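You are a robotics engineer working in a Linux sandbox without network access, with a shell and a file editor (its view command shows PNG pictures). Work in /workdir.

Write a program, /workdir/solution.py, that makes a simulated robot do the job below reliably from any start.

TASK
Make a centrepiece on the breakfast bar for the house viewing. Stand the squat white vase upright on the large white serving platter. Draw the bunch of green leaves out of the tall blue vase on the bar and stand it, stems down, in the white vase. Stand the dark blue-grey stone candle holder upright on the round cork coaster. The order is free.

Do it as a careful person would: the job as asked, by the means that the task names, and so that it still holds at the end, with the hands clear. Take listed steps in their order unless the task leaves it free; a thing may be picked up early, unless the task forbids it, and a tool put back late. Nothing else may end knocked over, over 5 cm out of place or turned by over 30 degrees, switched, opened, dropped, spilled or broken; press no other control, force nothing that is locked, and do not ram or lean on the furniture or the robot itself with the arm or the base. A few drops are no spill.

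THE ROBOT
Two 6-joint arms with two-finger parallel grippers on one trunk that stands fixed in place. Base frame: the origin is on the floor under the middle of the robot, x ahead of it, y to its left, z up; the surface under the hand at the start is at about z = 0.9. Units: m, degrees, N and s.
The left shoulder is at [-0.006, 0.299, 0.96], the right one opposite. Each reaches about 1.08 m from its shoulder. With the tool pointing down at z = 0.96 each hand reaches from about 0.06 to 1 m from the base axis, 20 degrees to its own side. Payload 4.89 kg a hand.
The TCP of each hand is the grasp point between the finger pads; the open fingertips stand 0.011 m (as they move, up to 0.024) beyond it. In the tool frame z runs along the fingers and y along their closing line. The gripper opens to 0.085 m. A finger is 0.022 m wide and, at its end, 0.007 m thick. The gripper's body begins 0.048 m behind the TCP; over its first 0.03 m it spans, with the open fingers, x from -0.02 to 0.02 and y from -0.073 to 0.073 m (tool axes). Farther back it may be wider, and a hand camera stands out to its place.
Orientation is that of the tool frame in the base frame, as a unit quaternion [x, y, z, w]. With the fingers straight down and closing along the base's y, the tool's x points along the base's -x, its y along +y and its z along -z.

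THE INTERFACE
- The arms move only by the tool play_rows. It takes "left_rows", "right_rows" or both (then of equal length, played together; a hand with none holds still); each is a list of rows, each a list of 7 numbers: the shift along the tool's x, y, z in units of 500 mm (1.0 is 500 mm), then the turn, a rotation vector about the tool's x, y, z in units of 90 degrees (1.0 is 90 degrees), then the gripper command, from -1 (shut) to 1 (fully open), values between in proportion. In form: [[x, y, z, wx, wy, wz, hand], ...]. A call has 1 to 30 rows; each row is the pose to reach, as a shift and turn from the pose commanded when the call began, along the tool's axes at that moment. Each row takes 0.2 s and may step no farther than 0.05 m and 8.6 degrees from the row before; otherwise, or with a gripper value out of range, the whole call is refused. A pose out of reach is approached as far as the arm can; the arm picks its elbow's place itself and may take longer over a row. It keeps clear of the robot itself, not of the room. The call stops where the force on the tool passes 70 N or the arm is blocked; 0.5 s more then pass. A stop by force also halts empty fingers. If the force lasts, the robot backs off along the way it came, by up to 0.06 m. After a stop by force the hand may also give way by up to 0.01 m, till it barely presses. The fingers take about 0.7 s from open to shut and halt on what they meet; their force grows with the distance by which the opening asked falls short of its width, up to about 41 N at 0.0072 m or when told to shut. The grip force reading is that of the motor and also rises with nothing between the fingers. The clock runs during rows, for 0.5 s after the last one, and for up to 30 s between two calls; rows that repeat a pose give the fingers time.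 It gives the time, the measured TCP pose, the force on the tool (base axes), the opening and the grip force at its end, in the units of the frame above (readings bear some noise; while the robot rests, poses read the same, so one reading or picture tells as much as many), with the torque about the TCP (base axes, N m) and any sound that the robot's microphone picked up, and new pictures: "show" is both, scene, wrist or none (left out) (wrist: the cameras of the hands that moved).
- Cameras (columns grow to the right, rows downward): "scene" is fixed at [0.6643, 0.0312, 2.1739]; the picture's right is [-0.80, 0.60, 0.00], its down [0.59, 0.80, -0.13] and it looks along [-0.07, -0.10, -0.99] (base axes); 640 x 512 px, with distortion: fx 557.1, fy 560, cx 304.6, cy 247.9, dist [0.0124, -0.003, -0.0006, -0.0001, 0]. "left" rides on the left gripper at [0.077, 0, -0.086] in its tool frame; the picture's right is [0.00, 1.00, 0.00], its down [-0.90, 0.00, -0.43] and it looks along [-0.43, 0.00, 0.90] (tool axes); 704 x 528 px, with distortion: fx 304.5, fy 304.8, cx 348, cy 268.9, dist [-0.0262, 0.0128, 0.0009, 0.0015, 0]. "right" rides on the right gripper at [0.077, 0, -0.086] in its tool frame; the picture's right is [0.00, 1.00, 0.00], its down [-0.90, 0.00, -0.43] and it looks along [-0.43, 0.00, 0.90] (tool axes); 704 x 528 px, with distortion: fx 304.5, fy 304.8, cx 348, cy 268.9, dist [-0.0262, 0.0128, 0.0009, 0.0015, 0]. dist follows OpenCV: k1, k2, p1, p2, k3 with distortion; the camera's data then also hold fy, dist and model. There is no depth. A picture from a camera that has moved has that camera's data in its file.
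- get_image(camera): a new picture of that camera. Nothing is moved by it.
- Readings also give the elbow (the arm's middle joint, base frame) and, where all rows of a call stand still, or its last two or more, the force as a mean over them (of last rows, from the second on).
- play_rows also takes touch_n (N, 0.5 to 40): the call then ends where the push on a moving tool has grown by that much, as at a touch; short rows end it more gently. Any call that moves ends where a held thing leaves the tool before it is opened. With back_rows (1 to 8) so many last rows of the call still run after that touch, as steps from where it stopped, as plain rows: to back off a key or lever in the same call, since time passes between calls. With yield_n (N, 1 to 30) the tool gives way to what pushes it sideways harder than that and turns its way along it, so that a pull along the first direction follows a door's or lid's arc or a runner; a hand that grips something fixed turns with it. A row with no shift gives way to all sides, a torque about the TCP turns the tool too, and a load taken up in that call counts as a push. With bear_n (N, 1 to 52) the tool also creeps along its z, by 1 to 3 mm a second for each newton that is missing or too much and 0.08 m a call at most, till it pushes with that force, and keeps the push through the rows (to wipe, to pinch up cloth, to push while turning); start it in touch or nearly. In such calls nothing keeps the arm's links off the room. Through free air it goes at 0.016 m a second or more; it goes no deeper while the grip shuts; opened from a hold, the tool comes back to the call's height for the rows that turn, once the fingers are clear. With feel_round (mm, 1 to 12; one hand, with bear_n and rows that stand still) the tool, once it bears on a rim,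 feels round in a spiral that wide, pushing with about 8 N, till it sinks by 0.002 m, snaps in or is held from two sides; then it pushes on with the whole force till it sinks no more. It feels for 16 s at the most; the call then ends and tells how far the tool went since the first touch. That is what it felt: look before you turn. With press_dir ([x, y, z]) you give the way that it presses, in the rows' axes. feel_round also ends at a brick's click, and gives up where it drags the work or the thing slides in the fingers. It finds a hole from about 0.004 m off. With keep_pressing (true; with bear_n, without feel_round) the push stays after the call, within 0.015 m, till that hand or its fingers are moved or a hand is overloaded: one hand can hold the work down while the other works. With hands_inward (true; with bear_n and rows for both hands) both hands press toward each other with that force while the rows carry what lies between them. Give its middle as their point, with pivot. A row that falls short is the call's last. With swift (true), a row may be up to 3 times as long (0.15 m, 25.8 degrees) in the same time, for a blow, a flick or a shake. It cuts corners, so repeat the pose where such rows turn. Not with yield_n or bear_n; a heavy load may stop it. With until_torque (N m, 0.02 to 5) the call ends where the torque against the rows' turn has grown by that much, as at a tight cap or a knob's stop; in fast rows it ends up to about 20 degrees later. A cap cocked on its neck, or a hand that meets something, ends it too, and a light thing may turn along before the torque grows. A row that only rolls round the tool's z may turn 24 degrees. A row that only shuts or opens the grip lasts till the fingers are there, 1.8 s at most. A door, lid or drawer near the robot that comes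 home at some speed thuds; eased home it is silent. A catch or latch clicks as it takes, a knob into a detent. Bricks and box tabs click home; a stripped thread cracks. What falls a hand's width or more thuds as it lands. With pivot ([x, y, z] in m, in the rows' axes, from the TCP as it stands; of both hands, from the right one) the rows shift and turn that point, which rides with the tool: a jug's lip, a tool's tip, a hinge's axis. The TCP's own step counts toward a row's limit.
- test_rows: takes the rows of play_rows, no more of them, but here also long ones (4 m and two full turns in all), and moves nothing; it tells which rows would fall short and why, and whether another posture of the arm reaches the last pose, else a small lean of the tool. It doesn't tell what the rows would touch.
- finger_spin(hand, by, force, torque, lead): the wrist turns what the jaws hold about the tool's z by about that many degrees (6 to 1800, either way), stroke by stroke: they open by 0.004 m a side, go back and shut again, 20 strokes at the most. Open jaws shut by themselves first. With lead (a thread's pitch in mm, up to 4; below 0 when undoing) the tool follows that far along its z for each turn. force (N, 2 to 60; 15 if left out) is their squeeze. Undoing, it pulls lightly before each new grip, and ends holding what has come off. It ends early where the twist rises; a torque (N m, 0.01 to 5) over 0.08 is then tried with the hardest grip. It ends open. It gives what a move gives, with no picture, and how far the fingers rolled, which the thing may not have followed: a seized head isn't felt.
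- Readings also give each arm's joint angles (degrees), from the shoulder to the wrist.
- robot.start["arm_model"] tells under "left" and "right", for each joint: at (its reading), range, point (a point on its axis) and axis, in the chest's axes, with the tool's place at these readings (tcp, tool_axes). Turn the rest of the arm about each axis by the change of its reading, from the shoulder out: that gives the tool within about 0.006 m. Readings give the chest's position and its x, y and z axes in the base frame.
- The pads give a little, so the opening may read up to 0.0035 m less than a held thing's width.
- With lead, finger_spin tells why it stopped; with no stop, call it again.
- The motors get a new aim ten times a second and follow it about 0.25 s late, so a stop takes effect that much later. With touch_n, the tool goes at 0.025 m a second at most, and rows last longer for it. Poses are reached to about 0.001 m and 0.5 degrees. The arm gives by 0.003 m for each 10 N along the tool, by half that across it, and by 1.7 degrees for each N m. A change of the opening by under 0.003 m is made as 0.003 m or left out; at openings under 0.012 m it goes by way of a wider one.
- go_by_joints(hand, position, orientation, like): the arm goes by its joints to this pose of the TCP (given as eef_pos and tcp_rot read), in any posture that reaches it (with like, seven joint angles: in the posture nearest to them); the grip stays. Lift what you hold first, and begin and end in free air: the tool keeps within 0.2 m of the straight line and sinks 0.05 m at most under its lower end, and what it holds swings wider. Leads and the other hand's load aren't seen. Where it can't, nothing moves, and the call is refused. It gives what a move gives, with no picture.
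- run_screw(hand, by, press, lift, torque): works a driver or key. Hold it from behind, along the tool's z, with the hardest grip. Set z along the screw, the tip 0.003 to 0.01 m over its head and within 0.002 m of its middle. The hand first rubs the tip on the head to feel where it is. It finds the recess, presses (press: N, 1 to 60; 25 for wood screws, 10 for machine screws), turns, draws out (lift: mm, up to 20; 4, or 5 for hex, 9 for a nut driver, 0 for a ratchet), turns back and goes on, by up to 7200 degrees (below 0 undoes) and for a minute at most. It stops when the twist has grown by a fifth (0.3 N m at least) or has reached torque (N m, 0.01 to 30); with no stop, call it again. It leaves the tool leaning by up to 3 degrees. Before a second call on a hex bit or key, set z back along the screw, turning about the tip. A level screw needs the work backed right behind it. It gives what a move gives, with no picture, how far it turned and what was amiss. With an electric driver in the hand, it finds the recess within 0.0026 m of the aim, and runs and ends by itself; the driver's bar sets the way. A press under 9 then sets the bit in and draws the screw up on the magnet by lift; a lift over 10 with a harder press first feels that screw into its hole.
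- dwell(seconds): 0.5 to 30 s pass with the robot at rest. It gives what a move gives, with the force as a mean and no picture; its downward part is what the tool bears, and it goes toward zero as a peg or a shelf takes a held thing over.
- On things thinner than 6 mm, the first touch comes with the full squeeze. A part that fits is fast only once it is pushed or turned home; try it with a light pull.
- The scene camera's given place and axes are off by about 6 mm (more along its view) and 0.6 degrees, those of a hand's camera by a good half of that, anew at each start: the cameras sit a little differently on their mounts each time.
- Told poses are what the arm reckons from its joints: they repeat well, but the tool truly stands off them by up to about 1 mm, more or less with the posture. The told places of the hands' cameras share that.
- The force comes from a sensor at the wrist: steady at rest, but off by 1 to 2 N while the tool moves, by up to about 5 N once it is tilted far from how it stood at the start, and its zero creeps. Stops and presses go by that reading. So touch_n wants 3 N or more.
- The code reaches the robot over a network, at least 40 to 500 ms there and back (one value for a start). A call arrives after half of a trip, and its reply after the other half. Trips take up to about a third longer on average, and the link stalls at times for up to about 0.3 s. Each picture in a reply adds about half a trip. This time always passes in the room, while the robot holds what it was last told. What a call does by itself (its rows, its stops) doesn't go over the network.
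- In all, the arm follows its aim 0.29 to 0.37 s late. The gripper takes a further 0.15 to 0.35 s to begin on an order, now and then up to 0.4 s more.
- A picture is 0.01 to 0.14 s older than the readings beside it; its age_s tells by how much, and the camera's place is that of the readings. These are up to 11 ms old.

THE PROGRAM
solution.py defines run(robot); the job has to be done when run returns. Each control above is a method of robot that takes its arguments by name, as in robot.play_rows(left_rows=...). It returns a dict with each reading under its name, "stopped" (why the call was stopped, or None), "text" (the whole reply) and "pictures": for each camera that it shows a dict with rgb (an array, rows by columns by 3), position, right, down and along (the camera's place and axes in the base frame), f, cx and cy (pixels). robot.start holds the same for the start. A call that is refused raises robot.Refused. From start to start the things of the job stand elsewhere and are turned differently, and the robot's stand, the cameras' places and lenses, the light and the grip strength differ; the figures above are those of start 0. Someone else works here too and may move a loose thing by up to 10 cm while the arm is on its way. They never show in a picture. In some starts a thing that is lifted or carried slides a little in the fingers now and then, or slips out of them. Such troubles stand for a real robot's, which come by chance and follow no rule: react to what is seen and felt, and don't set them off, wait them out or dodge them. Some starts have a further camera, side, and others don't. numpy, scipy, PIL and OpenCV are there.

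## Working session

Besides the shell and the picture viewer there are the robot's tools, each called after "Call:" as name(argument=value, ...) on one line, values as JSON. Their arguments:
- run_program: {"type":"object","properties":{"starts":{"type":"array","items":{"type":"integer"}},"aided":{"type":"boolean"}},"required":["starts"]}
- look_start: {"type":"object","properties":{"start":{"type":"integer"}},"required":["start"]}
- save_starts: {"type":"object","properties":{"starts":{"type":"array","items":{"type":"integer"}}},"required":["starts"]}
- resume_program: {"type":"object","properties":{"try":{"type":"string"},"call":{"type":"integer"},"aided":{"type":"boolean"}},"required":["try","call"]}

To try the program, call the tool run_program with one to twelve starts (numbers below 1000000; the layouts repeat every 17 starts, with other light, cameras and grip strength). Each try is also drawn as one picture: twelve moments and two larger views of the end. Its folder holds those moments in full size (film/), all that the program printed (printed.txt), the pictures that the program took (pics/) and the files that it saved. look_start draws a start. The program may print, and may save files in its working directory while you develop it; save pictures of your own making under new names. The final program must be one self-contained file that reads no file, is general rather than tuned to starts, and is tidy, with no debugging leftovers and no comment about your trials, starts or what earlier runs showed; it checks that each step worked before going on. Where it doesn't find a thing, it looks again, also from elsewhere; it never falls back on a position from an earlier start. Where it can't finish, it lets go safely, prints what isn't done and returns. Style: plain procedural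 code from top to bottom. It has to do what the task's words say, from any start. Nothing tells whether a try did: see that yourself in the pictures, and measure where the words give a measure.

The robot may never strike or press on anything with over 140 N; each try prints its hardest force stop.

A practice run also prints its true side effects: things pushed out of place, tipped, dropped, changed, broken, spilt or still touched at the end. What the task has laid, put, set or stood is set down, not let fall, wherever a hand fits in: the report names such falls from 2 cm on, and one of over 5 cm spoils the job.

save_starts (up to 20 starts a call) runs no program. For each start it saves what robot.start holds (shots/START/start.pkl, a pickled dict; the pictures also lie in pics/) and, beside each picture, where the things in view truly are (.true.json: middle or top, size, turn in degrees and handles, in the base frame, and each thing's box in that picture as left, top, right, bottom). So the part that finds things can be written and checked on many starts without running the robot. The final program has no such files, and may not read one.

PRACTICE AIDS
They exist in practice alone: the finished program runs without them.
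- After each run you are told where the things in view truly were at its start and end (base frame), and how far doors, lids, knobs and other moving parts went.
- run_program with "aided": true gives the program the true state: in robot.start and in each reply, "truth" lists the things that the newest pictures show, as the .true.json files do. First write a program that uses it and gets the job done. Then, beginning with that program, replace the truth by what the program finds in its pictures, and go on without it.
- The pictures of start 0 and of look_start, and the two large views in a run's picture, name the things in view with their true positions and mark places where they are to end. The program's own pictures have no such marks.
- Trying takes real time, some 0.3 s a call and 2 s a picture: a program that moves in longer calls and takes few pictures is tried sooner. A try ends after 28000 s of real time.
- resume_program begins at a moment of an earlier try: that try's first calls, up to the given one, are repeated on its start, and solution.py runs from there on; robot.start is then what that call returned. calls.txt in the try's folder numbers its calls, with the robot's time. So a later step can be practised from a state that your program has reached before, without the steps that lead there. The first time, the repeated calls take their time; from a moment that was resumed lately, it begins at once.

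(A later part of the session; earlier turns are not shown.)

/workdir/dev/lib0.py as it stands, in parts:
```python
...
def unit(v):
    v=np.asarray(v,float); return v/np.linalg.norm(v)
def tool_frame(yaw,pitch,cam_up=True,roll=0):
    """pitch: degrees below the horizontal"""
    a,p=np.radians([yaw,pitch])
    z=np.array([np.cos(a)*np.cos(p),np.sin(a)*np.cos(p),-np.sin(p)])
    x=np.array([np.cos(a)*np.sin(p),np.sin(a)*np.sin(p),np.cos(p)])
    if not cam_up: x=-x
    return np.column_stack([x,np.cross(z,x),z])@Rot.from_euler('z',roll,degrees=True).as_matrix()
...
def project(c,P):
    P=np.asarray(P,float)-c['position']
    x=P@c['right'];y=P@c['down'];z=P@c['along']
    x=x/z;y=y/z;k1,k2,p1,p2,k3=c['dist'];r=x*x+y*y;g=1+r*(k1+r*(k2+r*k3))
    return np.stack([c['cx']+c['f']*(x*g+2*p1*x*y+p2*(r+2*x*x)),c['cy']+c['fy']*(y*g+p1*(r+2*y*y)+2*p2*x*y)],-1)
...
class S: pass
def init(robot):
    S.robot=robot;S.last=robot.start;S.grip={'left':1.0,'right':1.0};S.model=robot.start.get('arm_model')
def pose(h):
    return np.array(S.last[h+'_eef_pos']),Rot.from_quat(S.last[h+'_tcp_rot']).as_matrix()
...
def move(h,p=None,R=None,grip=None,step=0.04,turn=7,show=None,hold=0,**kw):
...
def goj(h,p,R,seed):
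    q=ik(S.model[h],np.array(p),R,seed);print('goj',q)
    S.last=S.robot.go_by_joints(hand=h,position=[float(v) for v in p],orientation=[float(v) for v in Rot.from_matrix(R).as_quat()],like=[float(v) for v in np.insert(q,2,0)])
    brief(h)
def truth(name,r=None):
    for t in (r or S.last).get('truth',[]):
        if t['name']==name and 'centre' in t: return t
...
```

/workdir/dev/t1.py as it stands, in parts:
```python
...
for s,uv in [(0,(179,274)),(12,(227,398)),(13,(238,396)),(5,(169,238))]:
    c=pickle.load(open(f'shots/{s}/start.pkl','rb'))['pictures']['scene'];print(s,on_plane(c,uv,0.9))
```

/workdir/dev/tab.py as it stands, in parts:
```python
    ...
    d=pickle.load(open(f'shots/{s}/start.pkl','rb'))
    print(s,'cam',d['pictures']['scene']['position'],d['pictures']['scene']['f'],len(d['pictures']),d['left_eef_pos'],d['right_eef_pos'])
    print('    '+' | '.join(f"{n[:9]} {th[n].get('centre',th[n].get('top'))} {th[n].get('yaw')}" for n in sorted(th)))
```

View /workdir/dev/m.png

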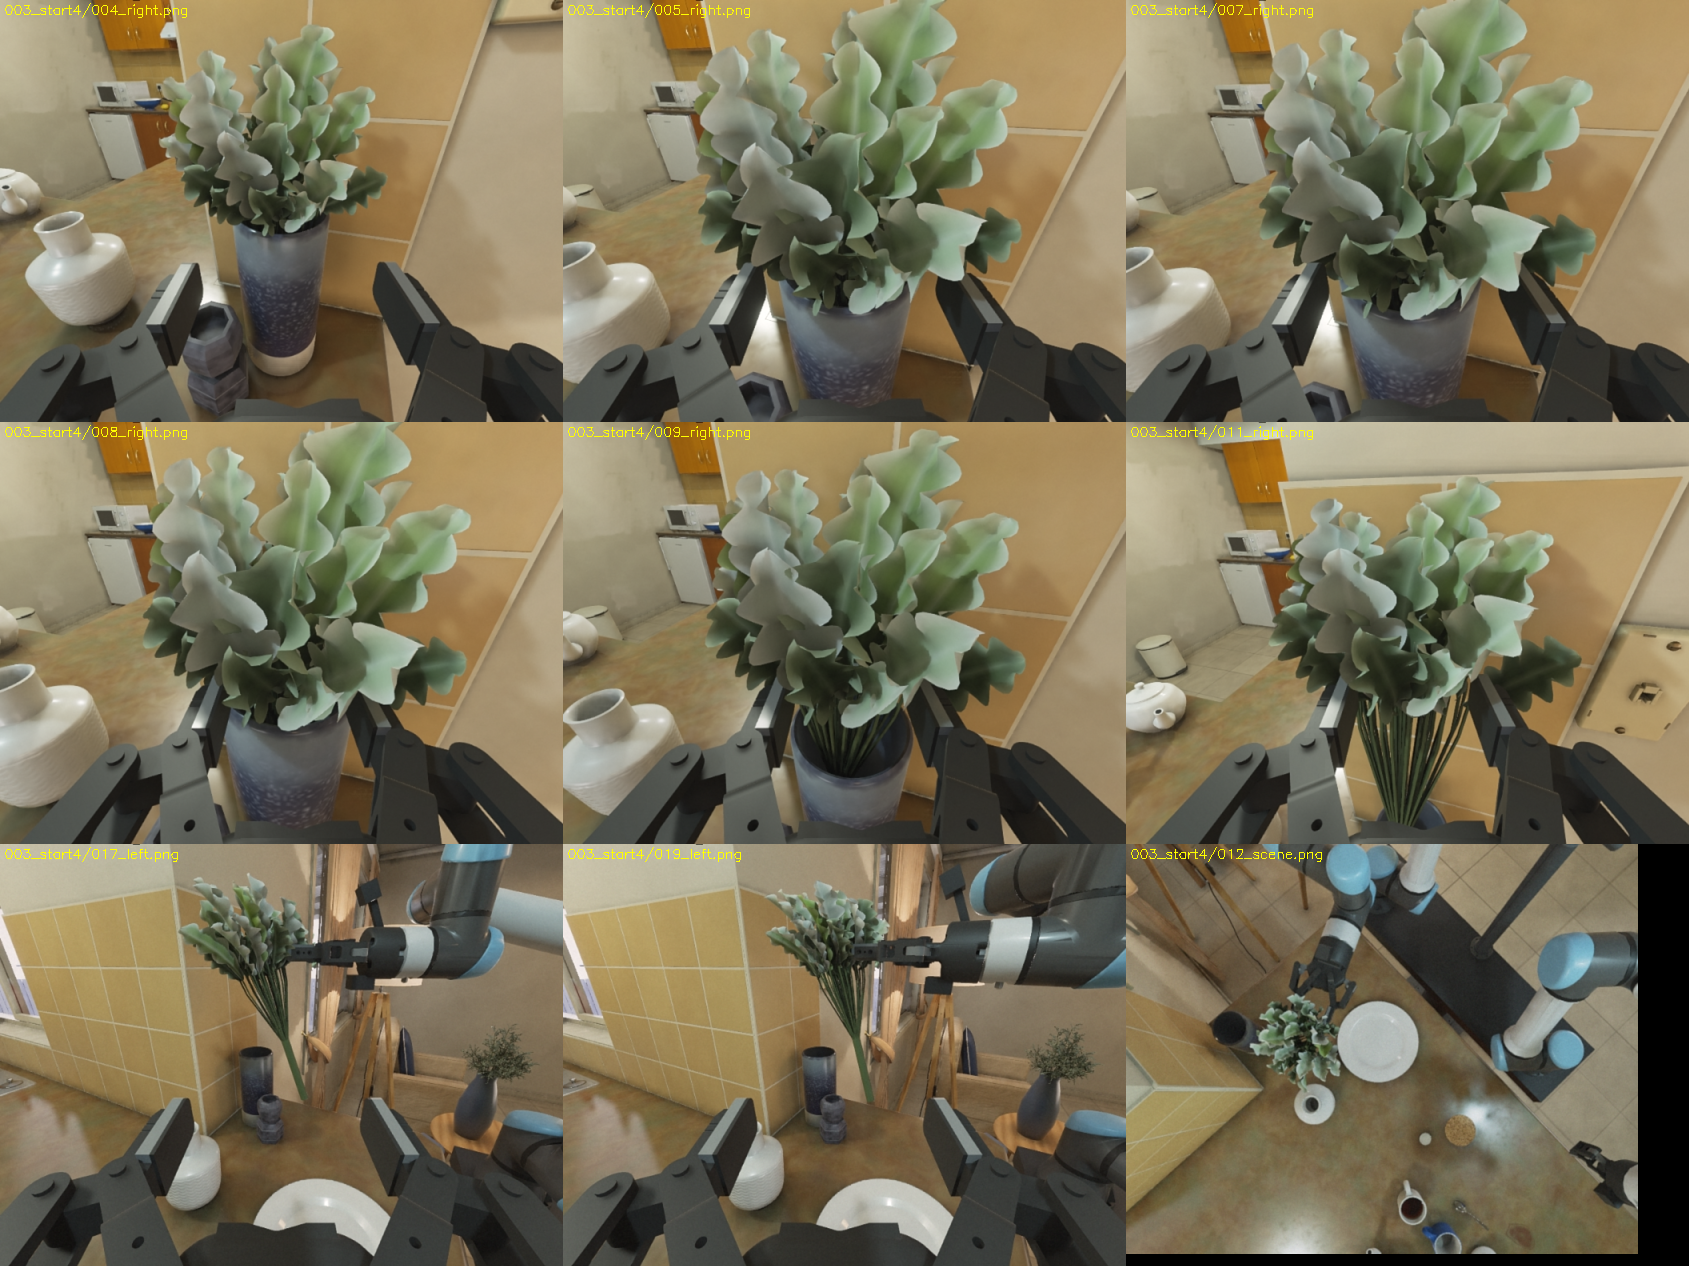

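```bash
cd /workdir && cat >> dev/lib_dev.py <<'E'
import sys;sys.path.insert(0,'/workdir/dev')
from lib0 import *
def load(path):
    c=json.load(open(path.replace('.png','.json')))
    c={k:(np.array(v) if isinstance(v,list) else v) for k,v in c.items()}
    c['rgb']=cv2.imread(path)[:,:,::-1].copy();return c
def rectify(c,xy,z0,z1,half,res=0.0005):
    """view on the upright plane through xy that faces the camera"""
    d=unit(np.r_[np.array(xy)-c['position'][:2],0]);r=np.array([d[1],-d[0],0])
    u=np.arange(-half,half+1e-9,res);z=np.arange(z1,z0-1e-9,-res)
    P=np.r_[xy,0]+u[None,:,None]*r+z[:,None,None]*np.array([0,0,1.])
    uv=project(c,P).astype(np.float32)
    im=cv2.remap(c['rgb'][:,:,::-1],uv[...,0],uv[...,1],cv2.INTER_CUBIC).copy()
    for zz in np.arange(np.ceil(z0*50)/50,z1,0.02):
        y=int(round((z1-zz)/res));cv2.line(im,(0,y),(14,y),(0,255,255),1);cv2.putText(im,f'{zz:.2f}',(15,y+4),0,0.35,(0,255,255),1)
        for uu in np.arange(-np.floor(half*100)/100,half,0.01): cv2.circle(im,(int(round((uu+half)/res)),y),1 if abs(uu)>1e-6 else 2,(0,0,255),-1)
    return im
E
cat > dev/t2.py <<'E'
from lib_dev import *
P='runs/002_start4/pics/'
ims=[rectify(load(P+f),xy,0.88,1.29,h) for f,xy,h in [('005_right.png',(0.758,-0.281),0.11),('008_right.png',(0.758,-0.281),0.11),('013_right.png',(0.758,-0.281),0.11),('009_right.png',(0.738,0.022),0.08),('005_right.png',(0.684,-0.222),0.06)]]
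cv2.imwrite('dev/m.png',np.hstack(ims))
E
PYTHONPATH=dev python3 dev/t2.py
```

```text
Traceback (most recent call last):
  File "/workdir/dev/t2.py", line 1, in <module>
    from lib_dev import *
  File "/workdir/dev/lib_dev.py", line 2, in <module>
    from lib0 import *
  File "/workdir/dev/lib0.py", line 1, in <module>
    import numpy as np, cv2, pickle, json
ModuleNotFoundError: No module named 'cv2'
```

View /workdir/dev/m.png

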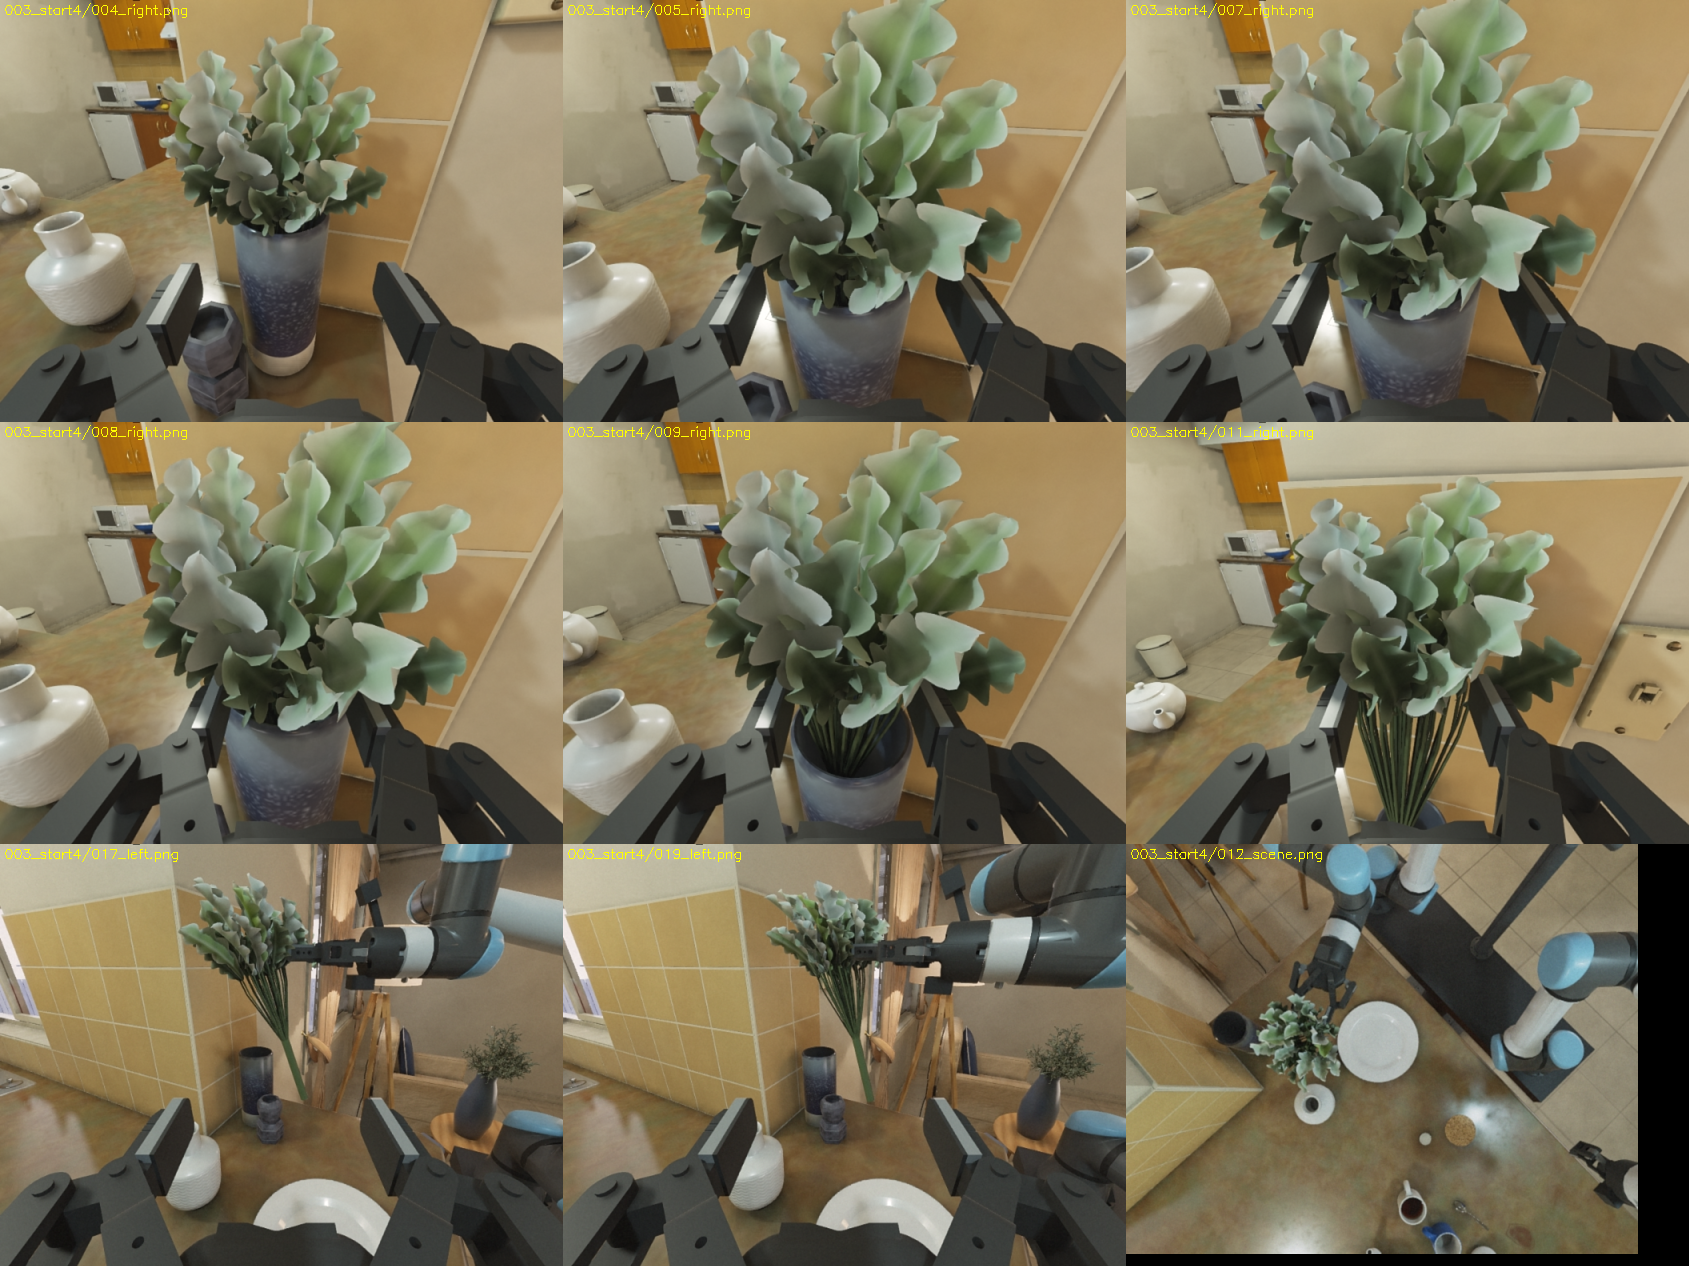

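```bash
cd /workdir && rm dev/m.png; python3 dev/t2.py
```

```text
(no output)
```

View /workdir/dev/m.png

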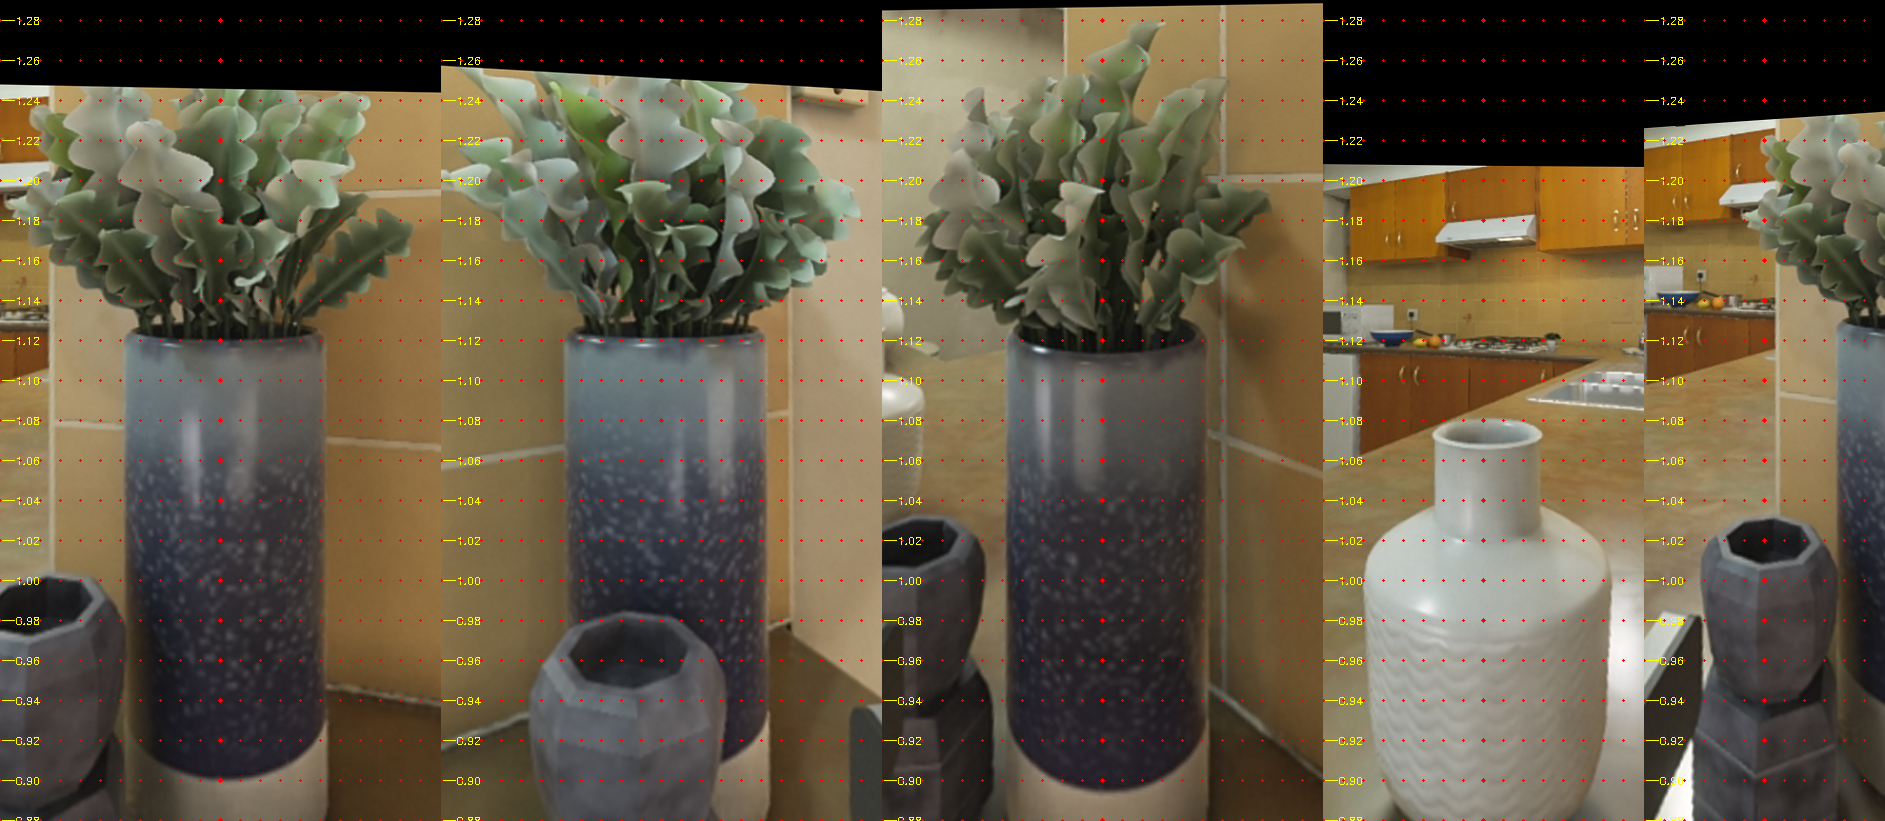

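```bash
cd /workdir && python3 - <<'E'
import pickle
ids={tuple(pickle.load(open(f'shots/{s}/start.pkl','rb'))['left_eef_pos']):s for s in range(17)}
open('dev/ids.py','w').write('IDS='+repr(ids)+'\n')
E
cat > dev/e1.py <<'E'
def tb():
    print('     ',[(t['name'],t.get('centre'),t['yaw'],t.get('tilt')) for t in S.last['truth'] if t['name'] in('leaf bunch','tall vase')])
def run(robot):
    init(robot)
    s=IDS[tuple(robot.start['left_eef_pos'])]
    yaw,pit,z={1:(-30,0,1.141),2:(-10,0,1.141),3:(15,0,1.141),4:(35,0,1.141),5:(50,0,1.141),6:(65,0,1.141)}[s]
    print(s,yaw,pit,z)
    c=np.array(truth('leaf bunch')['centre'])+[0.008,-0.011,0];c[2]=z
    move('left',(0.35,0.55,1.3),tool_frame(0,90,False))
    R=tool_frame(yaw,pit)
    goj('right',c-0.14*R[:,2],R,[0,0,110,20,-90,0] if yaw<45 else [-30,20,90,200,10,0])
    move('right',c-0.09*R[:,2],R,show='wrist')
    tb()
    move('right',c-0.008*R[:,2],R,show='wrist',touch_n=3)
    p,_=pose('right');print('short',(c-p)@R[:,2])
    tb()
    move('right',grip=-1,hold=4,show='wrist')
    tb()
    p,_=pose('right')
    move('right',p+[0,0,0.05],R,step=0.015)
    move('right',p+[-0.02,0,0.25],R,step=0.02,show='wrist')
    tb()
E
cat dev/lib0.py dev/ids.py dev/e1.py > solution.py
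```

```text
(no output)
```

Call:
run_program(starts=[1,2,3,4,5,6], aided=true)

```text
start 1: the program ran to its end; ended at 20 s after 7 calls; force stops 0; side effects: leaf bunch is still touched; picture: runs/004_start1/film.png
truly, at the start (base frame, m): stone candle holder middle [0.684, -0.272, 0.962], turned -68.0 degrees; coaster middle [0.392, 0.504, 0.903], turned 117.0 degrees; squat vase middle [0.65, -0.015, 0.988], turned -15.0 degrees; serving platter middle [0.377, 0.021, 0.912], turned -65.0 degrees; leaf bunch middle [0.75, -0.32, 1.092], turned -90.0 degrees; white vase top [0.65, -0.015, 0.906], turned -15.0 degrees
truly, at the end (base frame, m): stone candle holder middle [0.684, -0.272, 0.962], turned -68.0 degrees; coaster middle [0.392, 0.504, 0.903], turned 117.0 degrees; squat vase middle [0.65, -0.015, 0.988], turned -15.0 degrees; serving platter middle [0.377, 0.021, 0.912], turned -65.0 degrees; leaf bunch middle [0.732, -0.33, 1.355], turned -76.0 degrees; white vase top [0.65, -0.015, 0.906], turned -15.0 degrees; tall vase middle [0.758, -0.331, 1.013], turned -90.0 degrees
1 -30 0 1.141
2.9 left [0.3491, 0.5503, 1.2996] F [0.6, -0.5, 0.5] T [0.04, 0.1, 0.01] w 0.0851 0.0 q [-49.4, -21.7, 0.0, 83.3, 61.5, 89.9, -49.5] stop None []
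goj [ 2.04747563e+01  1.01263429e+01  1.00401876e+02  2.05161199e+01
 -1.40479693e+02  3.95464015e-03]
8.2 right [0.6363, -0.2607, 1.1408] F [0.8, 1.1, -0.9] T [0.14, -0.21, -0.28] w 0.0851 0.1 q [20.5, 10.1, 0.0, 100.6, 20.9, -140.5, -0.1] stop None []
9.2 right [0.6803, -0.2862, 1.1409] F [0.0, 1.6, -0.9] T [0.11, -0.21, -0.26] w 0.0851 0.1 q [15.8, 13.1, 0.0, 96.9, 20.1, -135.9, 0.0] stop None []
      [('leaf bunch', [0.75, -0.32, 1.092], -90.0, 1), ('tall vase', [0.758, -0.331, 1.013], -90.0, 0)]
13.0 right [0.7399, -0.3204, 1.1403] F [-0.5, 2.1, -1.1] T [0.12, -0.24, -0.2] w 0.0851 0.1 q [10.2, 17.9, 0.0, 90.4, 17.9, -130.2, 0.3] stop stopped in row 3 (right hand): the force on the tool changed by as much as was asked; the commanded pose now lies on the row's line, as far along as the tool got ["stopped in row 3 (right hand): the force on the tool changed by as much as was asked; the commanded pose now lies on the row's line, as far along as the tool got"]
short 0.020975059808498345
      [('leaf bunch', [0.75, -0.326, 1.094], -73.0, 10), ('tall vase', [0.758, -0.331, 1.013], -90.0, 0)]
15.5 right [0.7394, -0.3201, 1.1408] F [-0.3, 2.4, -1.5] T [0.1, -0.26, -0.29] w 0.0626 25.3 q [10.2, 17.8, 0.0, 90.5, 17.9, -130.1, 0.0] stop None []
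      [('leaf bunch', [0.751, -0.331, 1.105], -76.0, 9), ('tall vase', [0.759, -0.332, 1.014], -90.0, 1)]
17.1 right [0.7401, -0.3207, 1.1913] F [0.7, 1.2, -2.4] T [0.09, -0.27, -0.29] w 0.0626 24.8 q [10.1, 16.0, 0.0, 85.5, 11.7, -130.0, -0.3] stop None []
19.9 right [0.7192, -0.32, 1.3898] F [1.1, 1.6, -2.8] T [0.05, -0.3, -0.37] w 0.0619 22.7 q [10.8, 15.0, 0.0, 57.3, -17.5, -131.1, -0.2] stop None []
      [('leaf bunch', [0.732, -0.33, 1.355], -76.0, 6), ('tall vase', [0.758, -0.331, 1.013], -90.0, 0)]

start 2: the program ran to its end; ended at 20 s after 7 calls; force stops 0; side effects: leaf bunch is still touched; picture: runs/004_start2/film.png
truly, at the start (base frame, m): stone candle holder middle [0.734, -0.272, 0.962], turned -68.0 degrees; coaster middle [0.555, 0.416, 0.903], turned 24.0 degrees; squat vase middle [0.771, -0.095, 0.988], turned -40.0 degrees; serving platter middle [0.49, -0.07, 0.912], turned -156.0 degrees; leaf bunch middle [0.8, -0.32, 1.092], turned -90.0 degrees; white vase top [0.771, -0.095, 0.906], turned -40.0 degrees
truly, at the end (base frame, m): stone candle holder middle [0.734, -0.272, 0.962], turned -68.0 degrees; coaster middle [0.555, 0.416, 0.903], turned 24.0 degrees; squat vase middle [0.771, -0.095, 0.988], turned -40.0 degrees; serving platter middle [0.49, -0.07, 0.912], turned -156.0 degrees; leaf bunch middle [0.79, -0.325, 1.353], turned -90.0 degrees; white vase top [0.771, -0.095, 0.906], turned -40.0 degrees; tall vase middle [0.808, -0.331, 1.013], turned -90.0 degrees
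2 -10 0 1.141
2.9 left [0.3494, 0.5499, 1.3003] F [0.5, -0.9, 0.1] T [0.1, 0.05, -0.01] w 0.0853 0.0 q [-49.3, -21.6, 0.0, 83.1, 61.3, 89.8, -49.4] stop None []
goj [ 3.24760578e+00  2.06463691e+00  1.09448359e+02  2.15146240e+01
 -1.03252060e+02 -2.40007248e-03]
7.6 right [0.6704, -0.3069, 1.1407] F [0.6, -1.5, 0.9] T [0.01, 0.05, 0.14] w 0.0853 0.1 q [3.2, 2.1, 0.0, 109.5, 21.6, -103.3, 0.2] stop None []
8.7 right [0.7195, -0.315, 1.1413] F [0.5, -1.3, 1.4] T [0.01, 0.15, 0.1] w 0.0853 0.0 q [1.8, 8.0, 0.0, 102.7, 20.5, -101.8, -0.2] stop None []
      [('leaf bunch', [0.8, -0.32, 1.092], -90.0, 1), ('tall vase', [0.808, -0.331, 1.013], -90.0, 0)]
12.0 right [0.7744, -0.325, 1.1394] F [0.5, -1.6, -0.1] T [-0.01, 0.05, 0.2] w 0.0853 0.5 q [0.4, 14.6, 0.0, 94.8, 19.2, -100.4, -0.2] stop stopped in row 3 (right hand): the force on the tool changed by as much as was asked; the commanded pose now lies on the row's line, as far along as the tool got ["stopped in row 3 (right hand): the force on the tool changed by as much as was asked; the commanded pose now lies on the row's line, as far along as the tool got"]
short 0.034131429567211845
      [('leaf bunch', [0.8, -0.32, 1.092], -91.0, 10), ('tall vase', [0.808, -0.331, 1.013], -90.0, 0)]
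15.0 right [0.7734, -0.3251, 1.1411] F [-2.3, -2.1, 1.0] T [-0.01, 0.05, 0.16] w 0.0512 29.7 q [0.3, 14.5, 0.0, 95.1, 19.8, -100.3, -0.2] stop None []
      [('leaf bunch', [0.809, -0.324, 1.102], -90.0, 6), ('tall vase', [0.809, -0.331, 1.013], -90.0, 0)]
16.6 right [0.7734, -0.3247, 1.1907] F [-0.4, -1.7, -0.1] T [0.0, 0.07, 0.16] w 0.0512 29.2 q [0.4, 12.6, 0.0, 89.8, 12.6, -100.3, -0.2] stop None []
19.5 right [0.754, -0.3266, 1.3912] F [0.5, -2.0, 0.0] T [0.0, 0.06, 0.19] w 0.0512 29.4 q [0.1, 10.9, 0.0, 62.3, -16.7, -100.1, 0.2] stop None []
      [('leaf bunch', [0.79, -0.325, 1.353], -90.0, 6), ('tall vase', [0.808, -0.331, 1.013], -90.0, 0)]

start 3: the program ran to its end; ended at 21 s after 7 calls; force stops 0; side effects: leaf bunch is still touched; picture: runs/004_start3/film.png
truly, at the start (base frame, m): stone candle holder middle [0.684, -0.272, 0.962], turned -68.0 degrees; coaster middle [0.501, 0.495, 0.903], turned 59.0 degrees; squat vase middle [0.857, -0.018, 0.988], turned -173.0 degrees; serving platter middle [0.433, -0.018, 0.912], turned -100.0 degrees; leaf bunch middle [0.75, -0.32, 1.092], turned -90.0 degrees
truly, at the end (base frame, m): stone candle holder middle [0.684, -0.272, 0.962], turned -68.0 degrees; coaster middle [0.501, 0.495, 0.903], turned 59.0 degrees; squat vase middle [0.857, -0.018, 0.988], turned -173.0 degrees; serving platter middle [0.433, -0.018, 0.912], turned -100.0 degrees; leaf bunch middle [0.718, -0.315, 1.341], turned -103.0 degrees; tall vase middle [0.758, -0.331, 1.013], turned -90.0 degrees
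3 15 0 1.141
3.2 left [0.3494, 0.5497, 1.3003] F [-0.3, -0.3, 0.0] T [0.07, -0.06, 0.01] w 0.0851 0.1 q [-49.3, -21.7, 0.0, 83.1, 61.3, 89.8, -49.3] stop None []
goj [-2.57873035e+01 -8.93616874e+00  1.19698221e+02  2.07671142e+01
 -4.92159589e+01  2.20652871e-03]
7.1 right [0.6224, -0.367, 1.1404] F [2.1, 4.8, 0.9] T [-0.04, 0.14, -0.52] w 0.0851 0.0 q [-25.7, -9.0, 0.0, 119.8, 20.9, -49.5, 0.1] stop None []
8.4 right [0.6715, -0.3541, 1.1413] F [1.9, 3.3, 0.9] T [-0.04, 0.12, -0.35] w 0.0851 0.3 q [-20.2, -1.6, 0.0, 113.0, 21.4, -54.9, 0.0] stop None []
      [('leaf bunch', [0.75, -0.32, 1.092], -90.0, 1), ('tall vase', [0.758, -0.331, 1.013], -90.0, 0)]
11.4 right [0.7084, -0.3447, 1.1417] F [0.4, 3.3, 0.8] T [-0.04, 0.11, -0.41] w 0.0851 0.0 q [-17.3, 3.7, 0.0, 107.6, 21.2, -57.4, 0.0] stop stopped in row 2 (right hand): the force on the tool changed by as much as was asked; the commanded pose now lies on the row's line, as far along as the tool got ["stopped in row 2 (right hand): the force on the tool changed by as much as was asked; the commanded pose now lies on the row's line, as far along as the tool got"]
short 0.051455741901842295
      [('leaf bunch', [0.76, -0.321, 1.093], -100.0, 2), ('tall vase', [0.759, -0.33, 1.013], -90.0, 1)]
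15.3 right [0.7066, -0.3442, 1.1412] F [-4.7, 3.9, 0.6] T [-0.06, 0.02, -0.25] w 0.0497 22.7 q [-17.3, 3.6, 0.0, 108.0, 21.9, -57.3, 0.0] stop None []
      [('leaf bunch', [0.756, -0.324, 1.092], -101.0, 5), ('tall vase', [0.758, -0.331, 1.013], -90.0, 0)]
17.2 right [0.7054, -0.3442, 1.1906] F [-5.7, 3.0, -2.2] T [-0.15, 0.07, 0.14] w 0.0497 21.4 q [-17.5, 1.4, 0.0, 102.5, 13.6, -56.8, -0.2] stop None []
21.1 right [0.689, -0.345, 1.3926] F [-1.3, 3.8, -0.6] T [-0.05, 0.07, -0.32] w 0.0403 20.5 q [-17.7, -0.6, 0.0, 74.6, -16.2, -57.7, 0.0] stop None []
      [('leaf bunch', [0.718, -0.315, 1.341], -103.0, 26), ('tall vase', [0.758, -0.331, 1.013], -90.0, 0)]

start 4: the program ran to its end; ended at 18 s after 7 calls; force stops 0; side effects: leaf bunch is still touched; picture: runs/004_start4/film.png
truly, at the start (base frame, m): stone candle holder middle [0.684, -0.222, 0.962], turned -68.0 degrees; coaster middle [0.456, 0.4, 0.903], turned 122.0 degrees; squat vase middle [0.738, 0.022, 0.988], turned 67.0 degrees; serving platter middle [0.458, 0.005, 0.912], turned 82.0 degrees; leaf bunch middle [0.75, -0.27, 1.092], turned -90.0 degrees
truly, at the end (base frame, m): stone candle holder middle [0.684, -0.222, 0.962], turned -68.0 degrees; coaster middle [0.456, 0.4, 0.903], turned 122.0 degrees; squat vase middle [0.738, 0.022, 0.988], turned 67.0 degrees; serving platter middle [0.458, 0.005, 0.912], turned 82.0 degrees; leaf bunch middle [0.74, -0.27, 1.357], turned -103.0 degrees; tall vase middle [0.758, -0.281, 1.013], turned -90.0 degrees
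4 35 0 1.141
2.9 left [0.3492, 0.5499, 1.3008] F [0.1, -0.4, -0.1] T [0.04, 0.01, 0.0] w 0.0852 0.0 q [-49.4, -21.6, 0.0, 83.0, 61.3, 89.8, -49.4] stop None []
goj [-3.16768759e+01  6.94994765e-01  1.10851801e+02  2.15401365e+01
 -2.33242088e+01 -5.78083147e-03]
6.0 right [0.6432, -0.3616, 1.1402] F [-0.5, -1.5, 3.7] T [-0.25, 0.43, 0.0] w 0.0852 0.0 q [-31.8, 0.7, 0.0, 111.1, 22.4, -23.1, 0.6] stop None []
7.2 right [0.6843, -0.3324, 1.1413] F [-1.1, -1.8, 3.5] T [-0.23, 0.41, 0.02] w 0.0852 0.0 q [-25.0, 5.7, 0.0, 105.2, 20.2, -30.2, -0.7] stop None []
      [('leaf bunch', [0.75, -0.27, 1.092], -90.0, 1), ('tall vase', [0.758, -0.281, 1.013], -90.0, 0)]
10.8 right [0.7335, -0.2977, 1.1411] F [-1.0, -1.3, 3.1] T [-0.2, 0.39, -0.04] w 0.0852 0.1 q [-18.5, 12.0, 0.0, 98.1, 20.5, -36.2, 0.2] stop stopped in row 3 (right hand): the force on the tool changed by as much as was asked; the commanded pose now lies on the row's line, as far along as the tool got ["stopped in row 3 (right hand): the force on the tool changed by as much as was asked; the commanded pose now lies on the row's line, as far along as the tool got"]
short 0.029647951572142738
      [('leaf bunch', [0.755, -0.278, 1.089], -102.0, 10), ('tall vase', [0.758, -0.281, 1.013], -90.0, 0)]
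12.7 right [0.7324, -0.2979, 1.1412] F [-1.6, -2.3, 4.4] T [-0.24, 0.39, 0.03] w 0.0504 43.1 q [-18.6, 12.0, 0.0, 98.3, 20.6, -36.0, 0.3] stop stopped in row 1 (right hand): the held thing left the tool; the commanded pose is now the measured one ['stopped in row 1 (right hand): the held thing left the tool; the commanded pose is now the measured one']
      [('leaf bunch', [0.759, -0.269, 1.108], -102.0, 5), ('tall vase', [0.758, -0.281, 1.013], -90.0, 0)]
14.3 right [0.7326, -0.2976, 1.1913] F [-3.0, -1.3, 1.5] T [-0.3, 0.28, 0.29] w 0.0504 43.4 q [-18.5, 10.0, 0.0, 92.9, 13.0, -36.1, -0.1] stop None []
17.5 right [0.7132, -0.2986, 1.3906] F [-0.7, -1.6, 2.1] T [-0.19, 0.36, 0.02] w 0.0504 43.4 q [-19.2, 7.9, 0.0, 65.8, -16.5, -36.2, 0.3] stop None []
      [('leaf bunch', [0.74, -0.27, 1.357], -103.0, 5), ('tall vase', [0.758, -0.281, 1.013], -90.0, 0)]

start 5: the program crashed; ended at 3 s after 1 calls; force stops 0; side effects: none; picture: runs/004_start5/film.png
truly, at the start (base frame, m): stone candle holder middle [0.684, -0.222, 0.962], turned -68.0 degrees; coaster middle [0.374, 0.41, 0.903], turned 97.0 degrees; squat vase middle [0.735, -0.028, 0.988], turned 19.0 degrees; serving platter middle [0.451, -0.007, 0.912], turned 73.0 degrees; leaf bunch middle [0.75, -0.27, 1.092], turned -90.0 degrees
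truly, at the end (base frame, m): stone candle holder middle [0.684, -0.222, 0.962], turned -68.0 degrees; coaster middle [0.374, 0.41, 0.903], turned 97.0 degrees; squat vase middle [0.735, -0.028, 0.988], turned 19.0 degrees; serving platter middle [0.451, -0.007, 0.912], turned 73.0 degrees; leaf bunch middle [0.75, -0.27, 1.092], turned -90.0 degrees
5 50 0 1.141
3.0 left [0.3495, 0.5503, 1.3002] F [0.3, 0.1, -0.2] T [-0.02, 0.02, -0.01] w 0.0853 0.1 q [-49.3, -21.8, 0.0, 83.2, 61.6, 89.8, -49.5] stop None []
goj None
Traceback (most recent call last):
  File "solution.py", line 100, in run
    goj('right',c-0.14*R[:,2],R,[0,0,110,20,-90,0] if yaw<45 else [-30,20,90,200,10,0])
    ~~~^^^^^^^^^^^^^^^^^^^^^^^^^^^^^^^^^^^^^^^^^^^^^^^^^^^^^^^^^^^^^^^^^^^^^^^^^^^^^^^^
  File "solution.py", line 78, in goj
    S.last=S.robot.go_by_joints(hand=h,position=[float(v) for v in p],orientation=[float(v) for v in Rot.from_matrix(R).as_quat()],like=[float(v) for v in np.insert(q,2,0)])
                                                                                                                                                           ~~~~~~~~~^^^^^^^
IndexError: index 2 is out of bounds for axis 0 with size 1

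start 6: the program ran to its end; ended at 18 s after 7 calls; force stops 0; side effects: leaf bunch is still touched; picture: runs/004_start6/film.png
truly, at the start (base frame, m): stone candle holder middle [0.734, -0.272, 0.962], turned -68.0 degrees; coaster middle [0.498, 0.292, 0.903], turned 25.0 degrees; squat vase middle [0.917, 0.017, 0.988], turned -59.0 degrees; serving platter middle [0.608, -0.055, 0.912], turned 93.0 degrees; leaf bunch middle [0.8, -0.32, 1.092], turned -90.0 degrees
truly, at the end (base frame, m): stone candle holder middle [0.734, -0.272, 0.962], turned -68.0 degrees; coaster middle [0.498, 0.292, 0.903], turned 25.0 degrees; squat vase middle [0.917, 0.017, 0.988], turned -59.0 degrees; serving platter middle [0.608, -0.055, 0.912], turned 93.0 degrees; leaf bunch middle [0.782, -0.329, 1.353], turned -28.0 degrees; tall vase middle [0.809, -0.331, 1.013], turned -89.0 degrees
6 65 0 1.141
3.1 left [0.3497, 0.5495, 1.3006] F [0.3, 1.0, -0.1] T [-0.13, 0.04, 0.0] w 0.0853 0.0 q [-49.3, -21.7, 0.0, 83.1, 61.4, 89.8, -49.2] stop None []
goj [-3.57633205e+01  3.44697831e+01  6.57212830e+01  1.01814054e+01
  1.07624751e+01 -2.03056555e-02]
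5.6 right [0.7489, -0.4583, 1.1405] F [-0.6, -1.3, 2.8] T [-0.35, 0.21, -0.06] w 0.0853 0.0 q [-35.7, 34.5, 0.0, 65.7, 10.8, 11.0, 0.7] stop None []
6.7 right [0.7703, -0.4126, 1.1416] F [0.2, -2.2, 3.5] T [-0.43, 0.23, 0.13] w 0.0853 0.1 q [-31.2, 34.4, 0.0, 65.7, 11.3, 5.9, 1.1] stop None []
      [('leaf bunch', [0.795, -0.334, 1.092], -26.0, 1), ('tall vase', [0.808, -0.331, 1.013], -90.0, 0)]
10.4 right [0.7977, -0.3527, 1.1418] F [0.9, -3.7, 3.0] T [-0.31, 0.21, 0.07] w 0.0853 0.0 q [-25.3, 34.9, 0.0, 64.9, 14.7, 0.0, 4.8] stop stopped in row 3 (right hand): the force on the tool changed by as much as was asked; the commanded pose now lies on the row's line, as far along as the tool got ["stopped in row 3 (right hand): the force on the tool changed by as much as was asked; the commanded pose now lies on the row's line, as far along as the tool got"]
short 0.024019847074624543
      [('leaf bunch', [0.799, -0.326, 1.094], -30.0, 5), ('tall vase', [0.808, -0.329, 1.014], -90.0, 1)]
13.2 right [0.796, -0.353, 1.1413] F [-4.0, -3.9, 3.4] T [-0.47, 0.08, 0.22] w 0.0616 38.5 q [-25.4, 35.0, 0.0, 64.9, 14.8, 0.5, 4.6] stop None []
      [('leaf bunch', [0.801, -0.324, 1.102], -27.0, 6), ('tall vase', [0.808, -0.329, 1.014], -89.0, 1)]
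14.7 right [0.7951, -0.3526, 1.1906] F [-7.6, -2.8, -1.0] T [-0.38, -0.03, 0.33] w 0.0612 36.6 q [-25.4, 33.1, 0.0, 60.7, 13.4, 1.0, 9.6] stop None []
17.6 right [0.7802, -0.3549, 1.3919] F [0.3, -1.6, 2.4] T [-0.41, 0.22, 0.1] w 0.0601 39.2 q [-26.2, 28.6, 0.0, 39.6, 8.7, 0.2, 31.1] stop None []
      [('leaf bunch', [0.782, -0.329, 1.353], -28.0, 10), ('tall vase', [0.809, -0.331, 1.013], -89.0, 0)]
```

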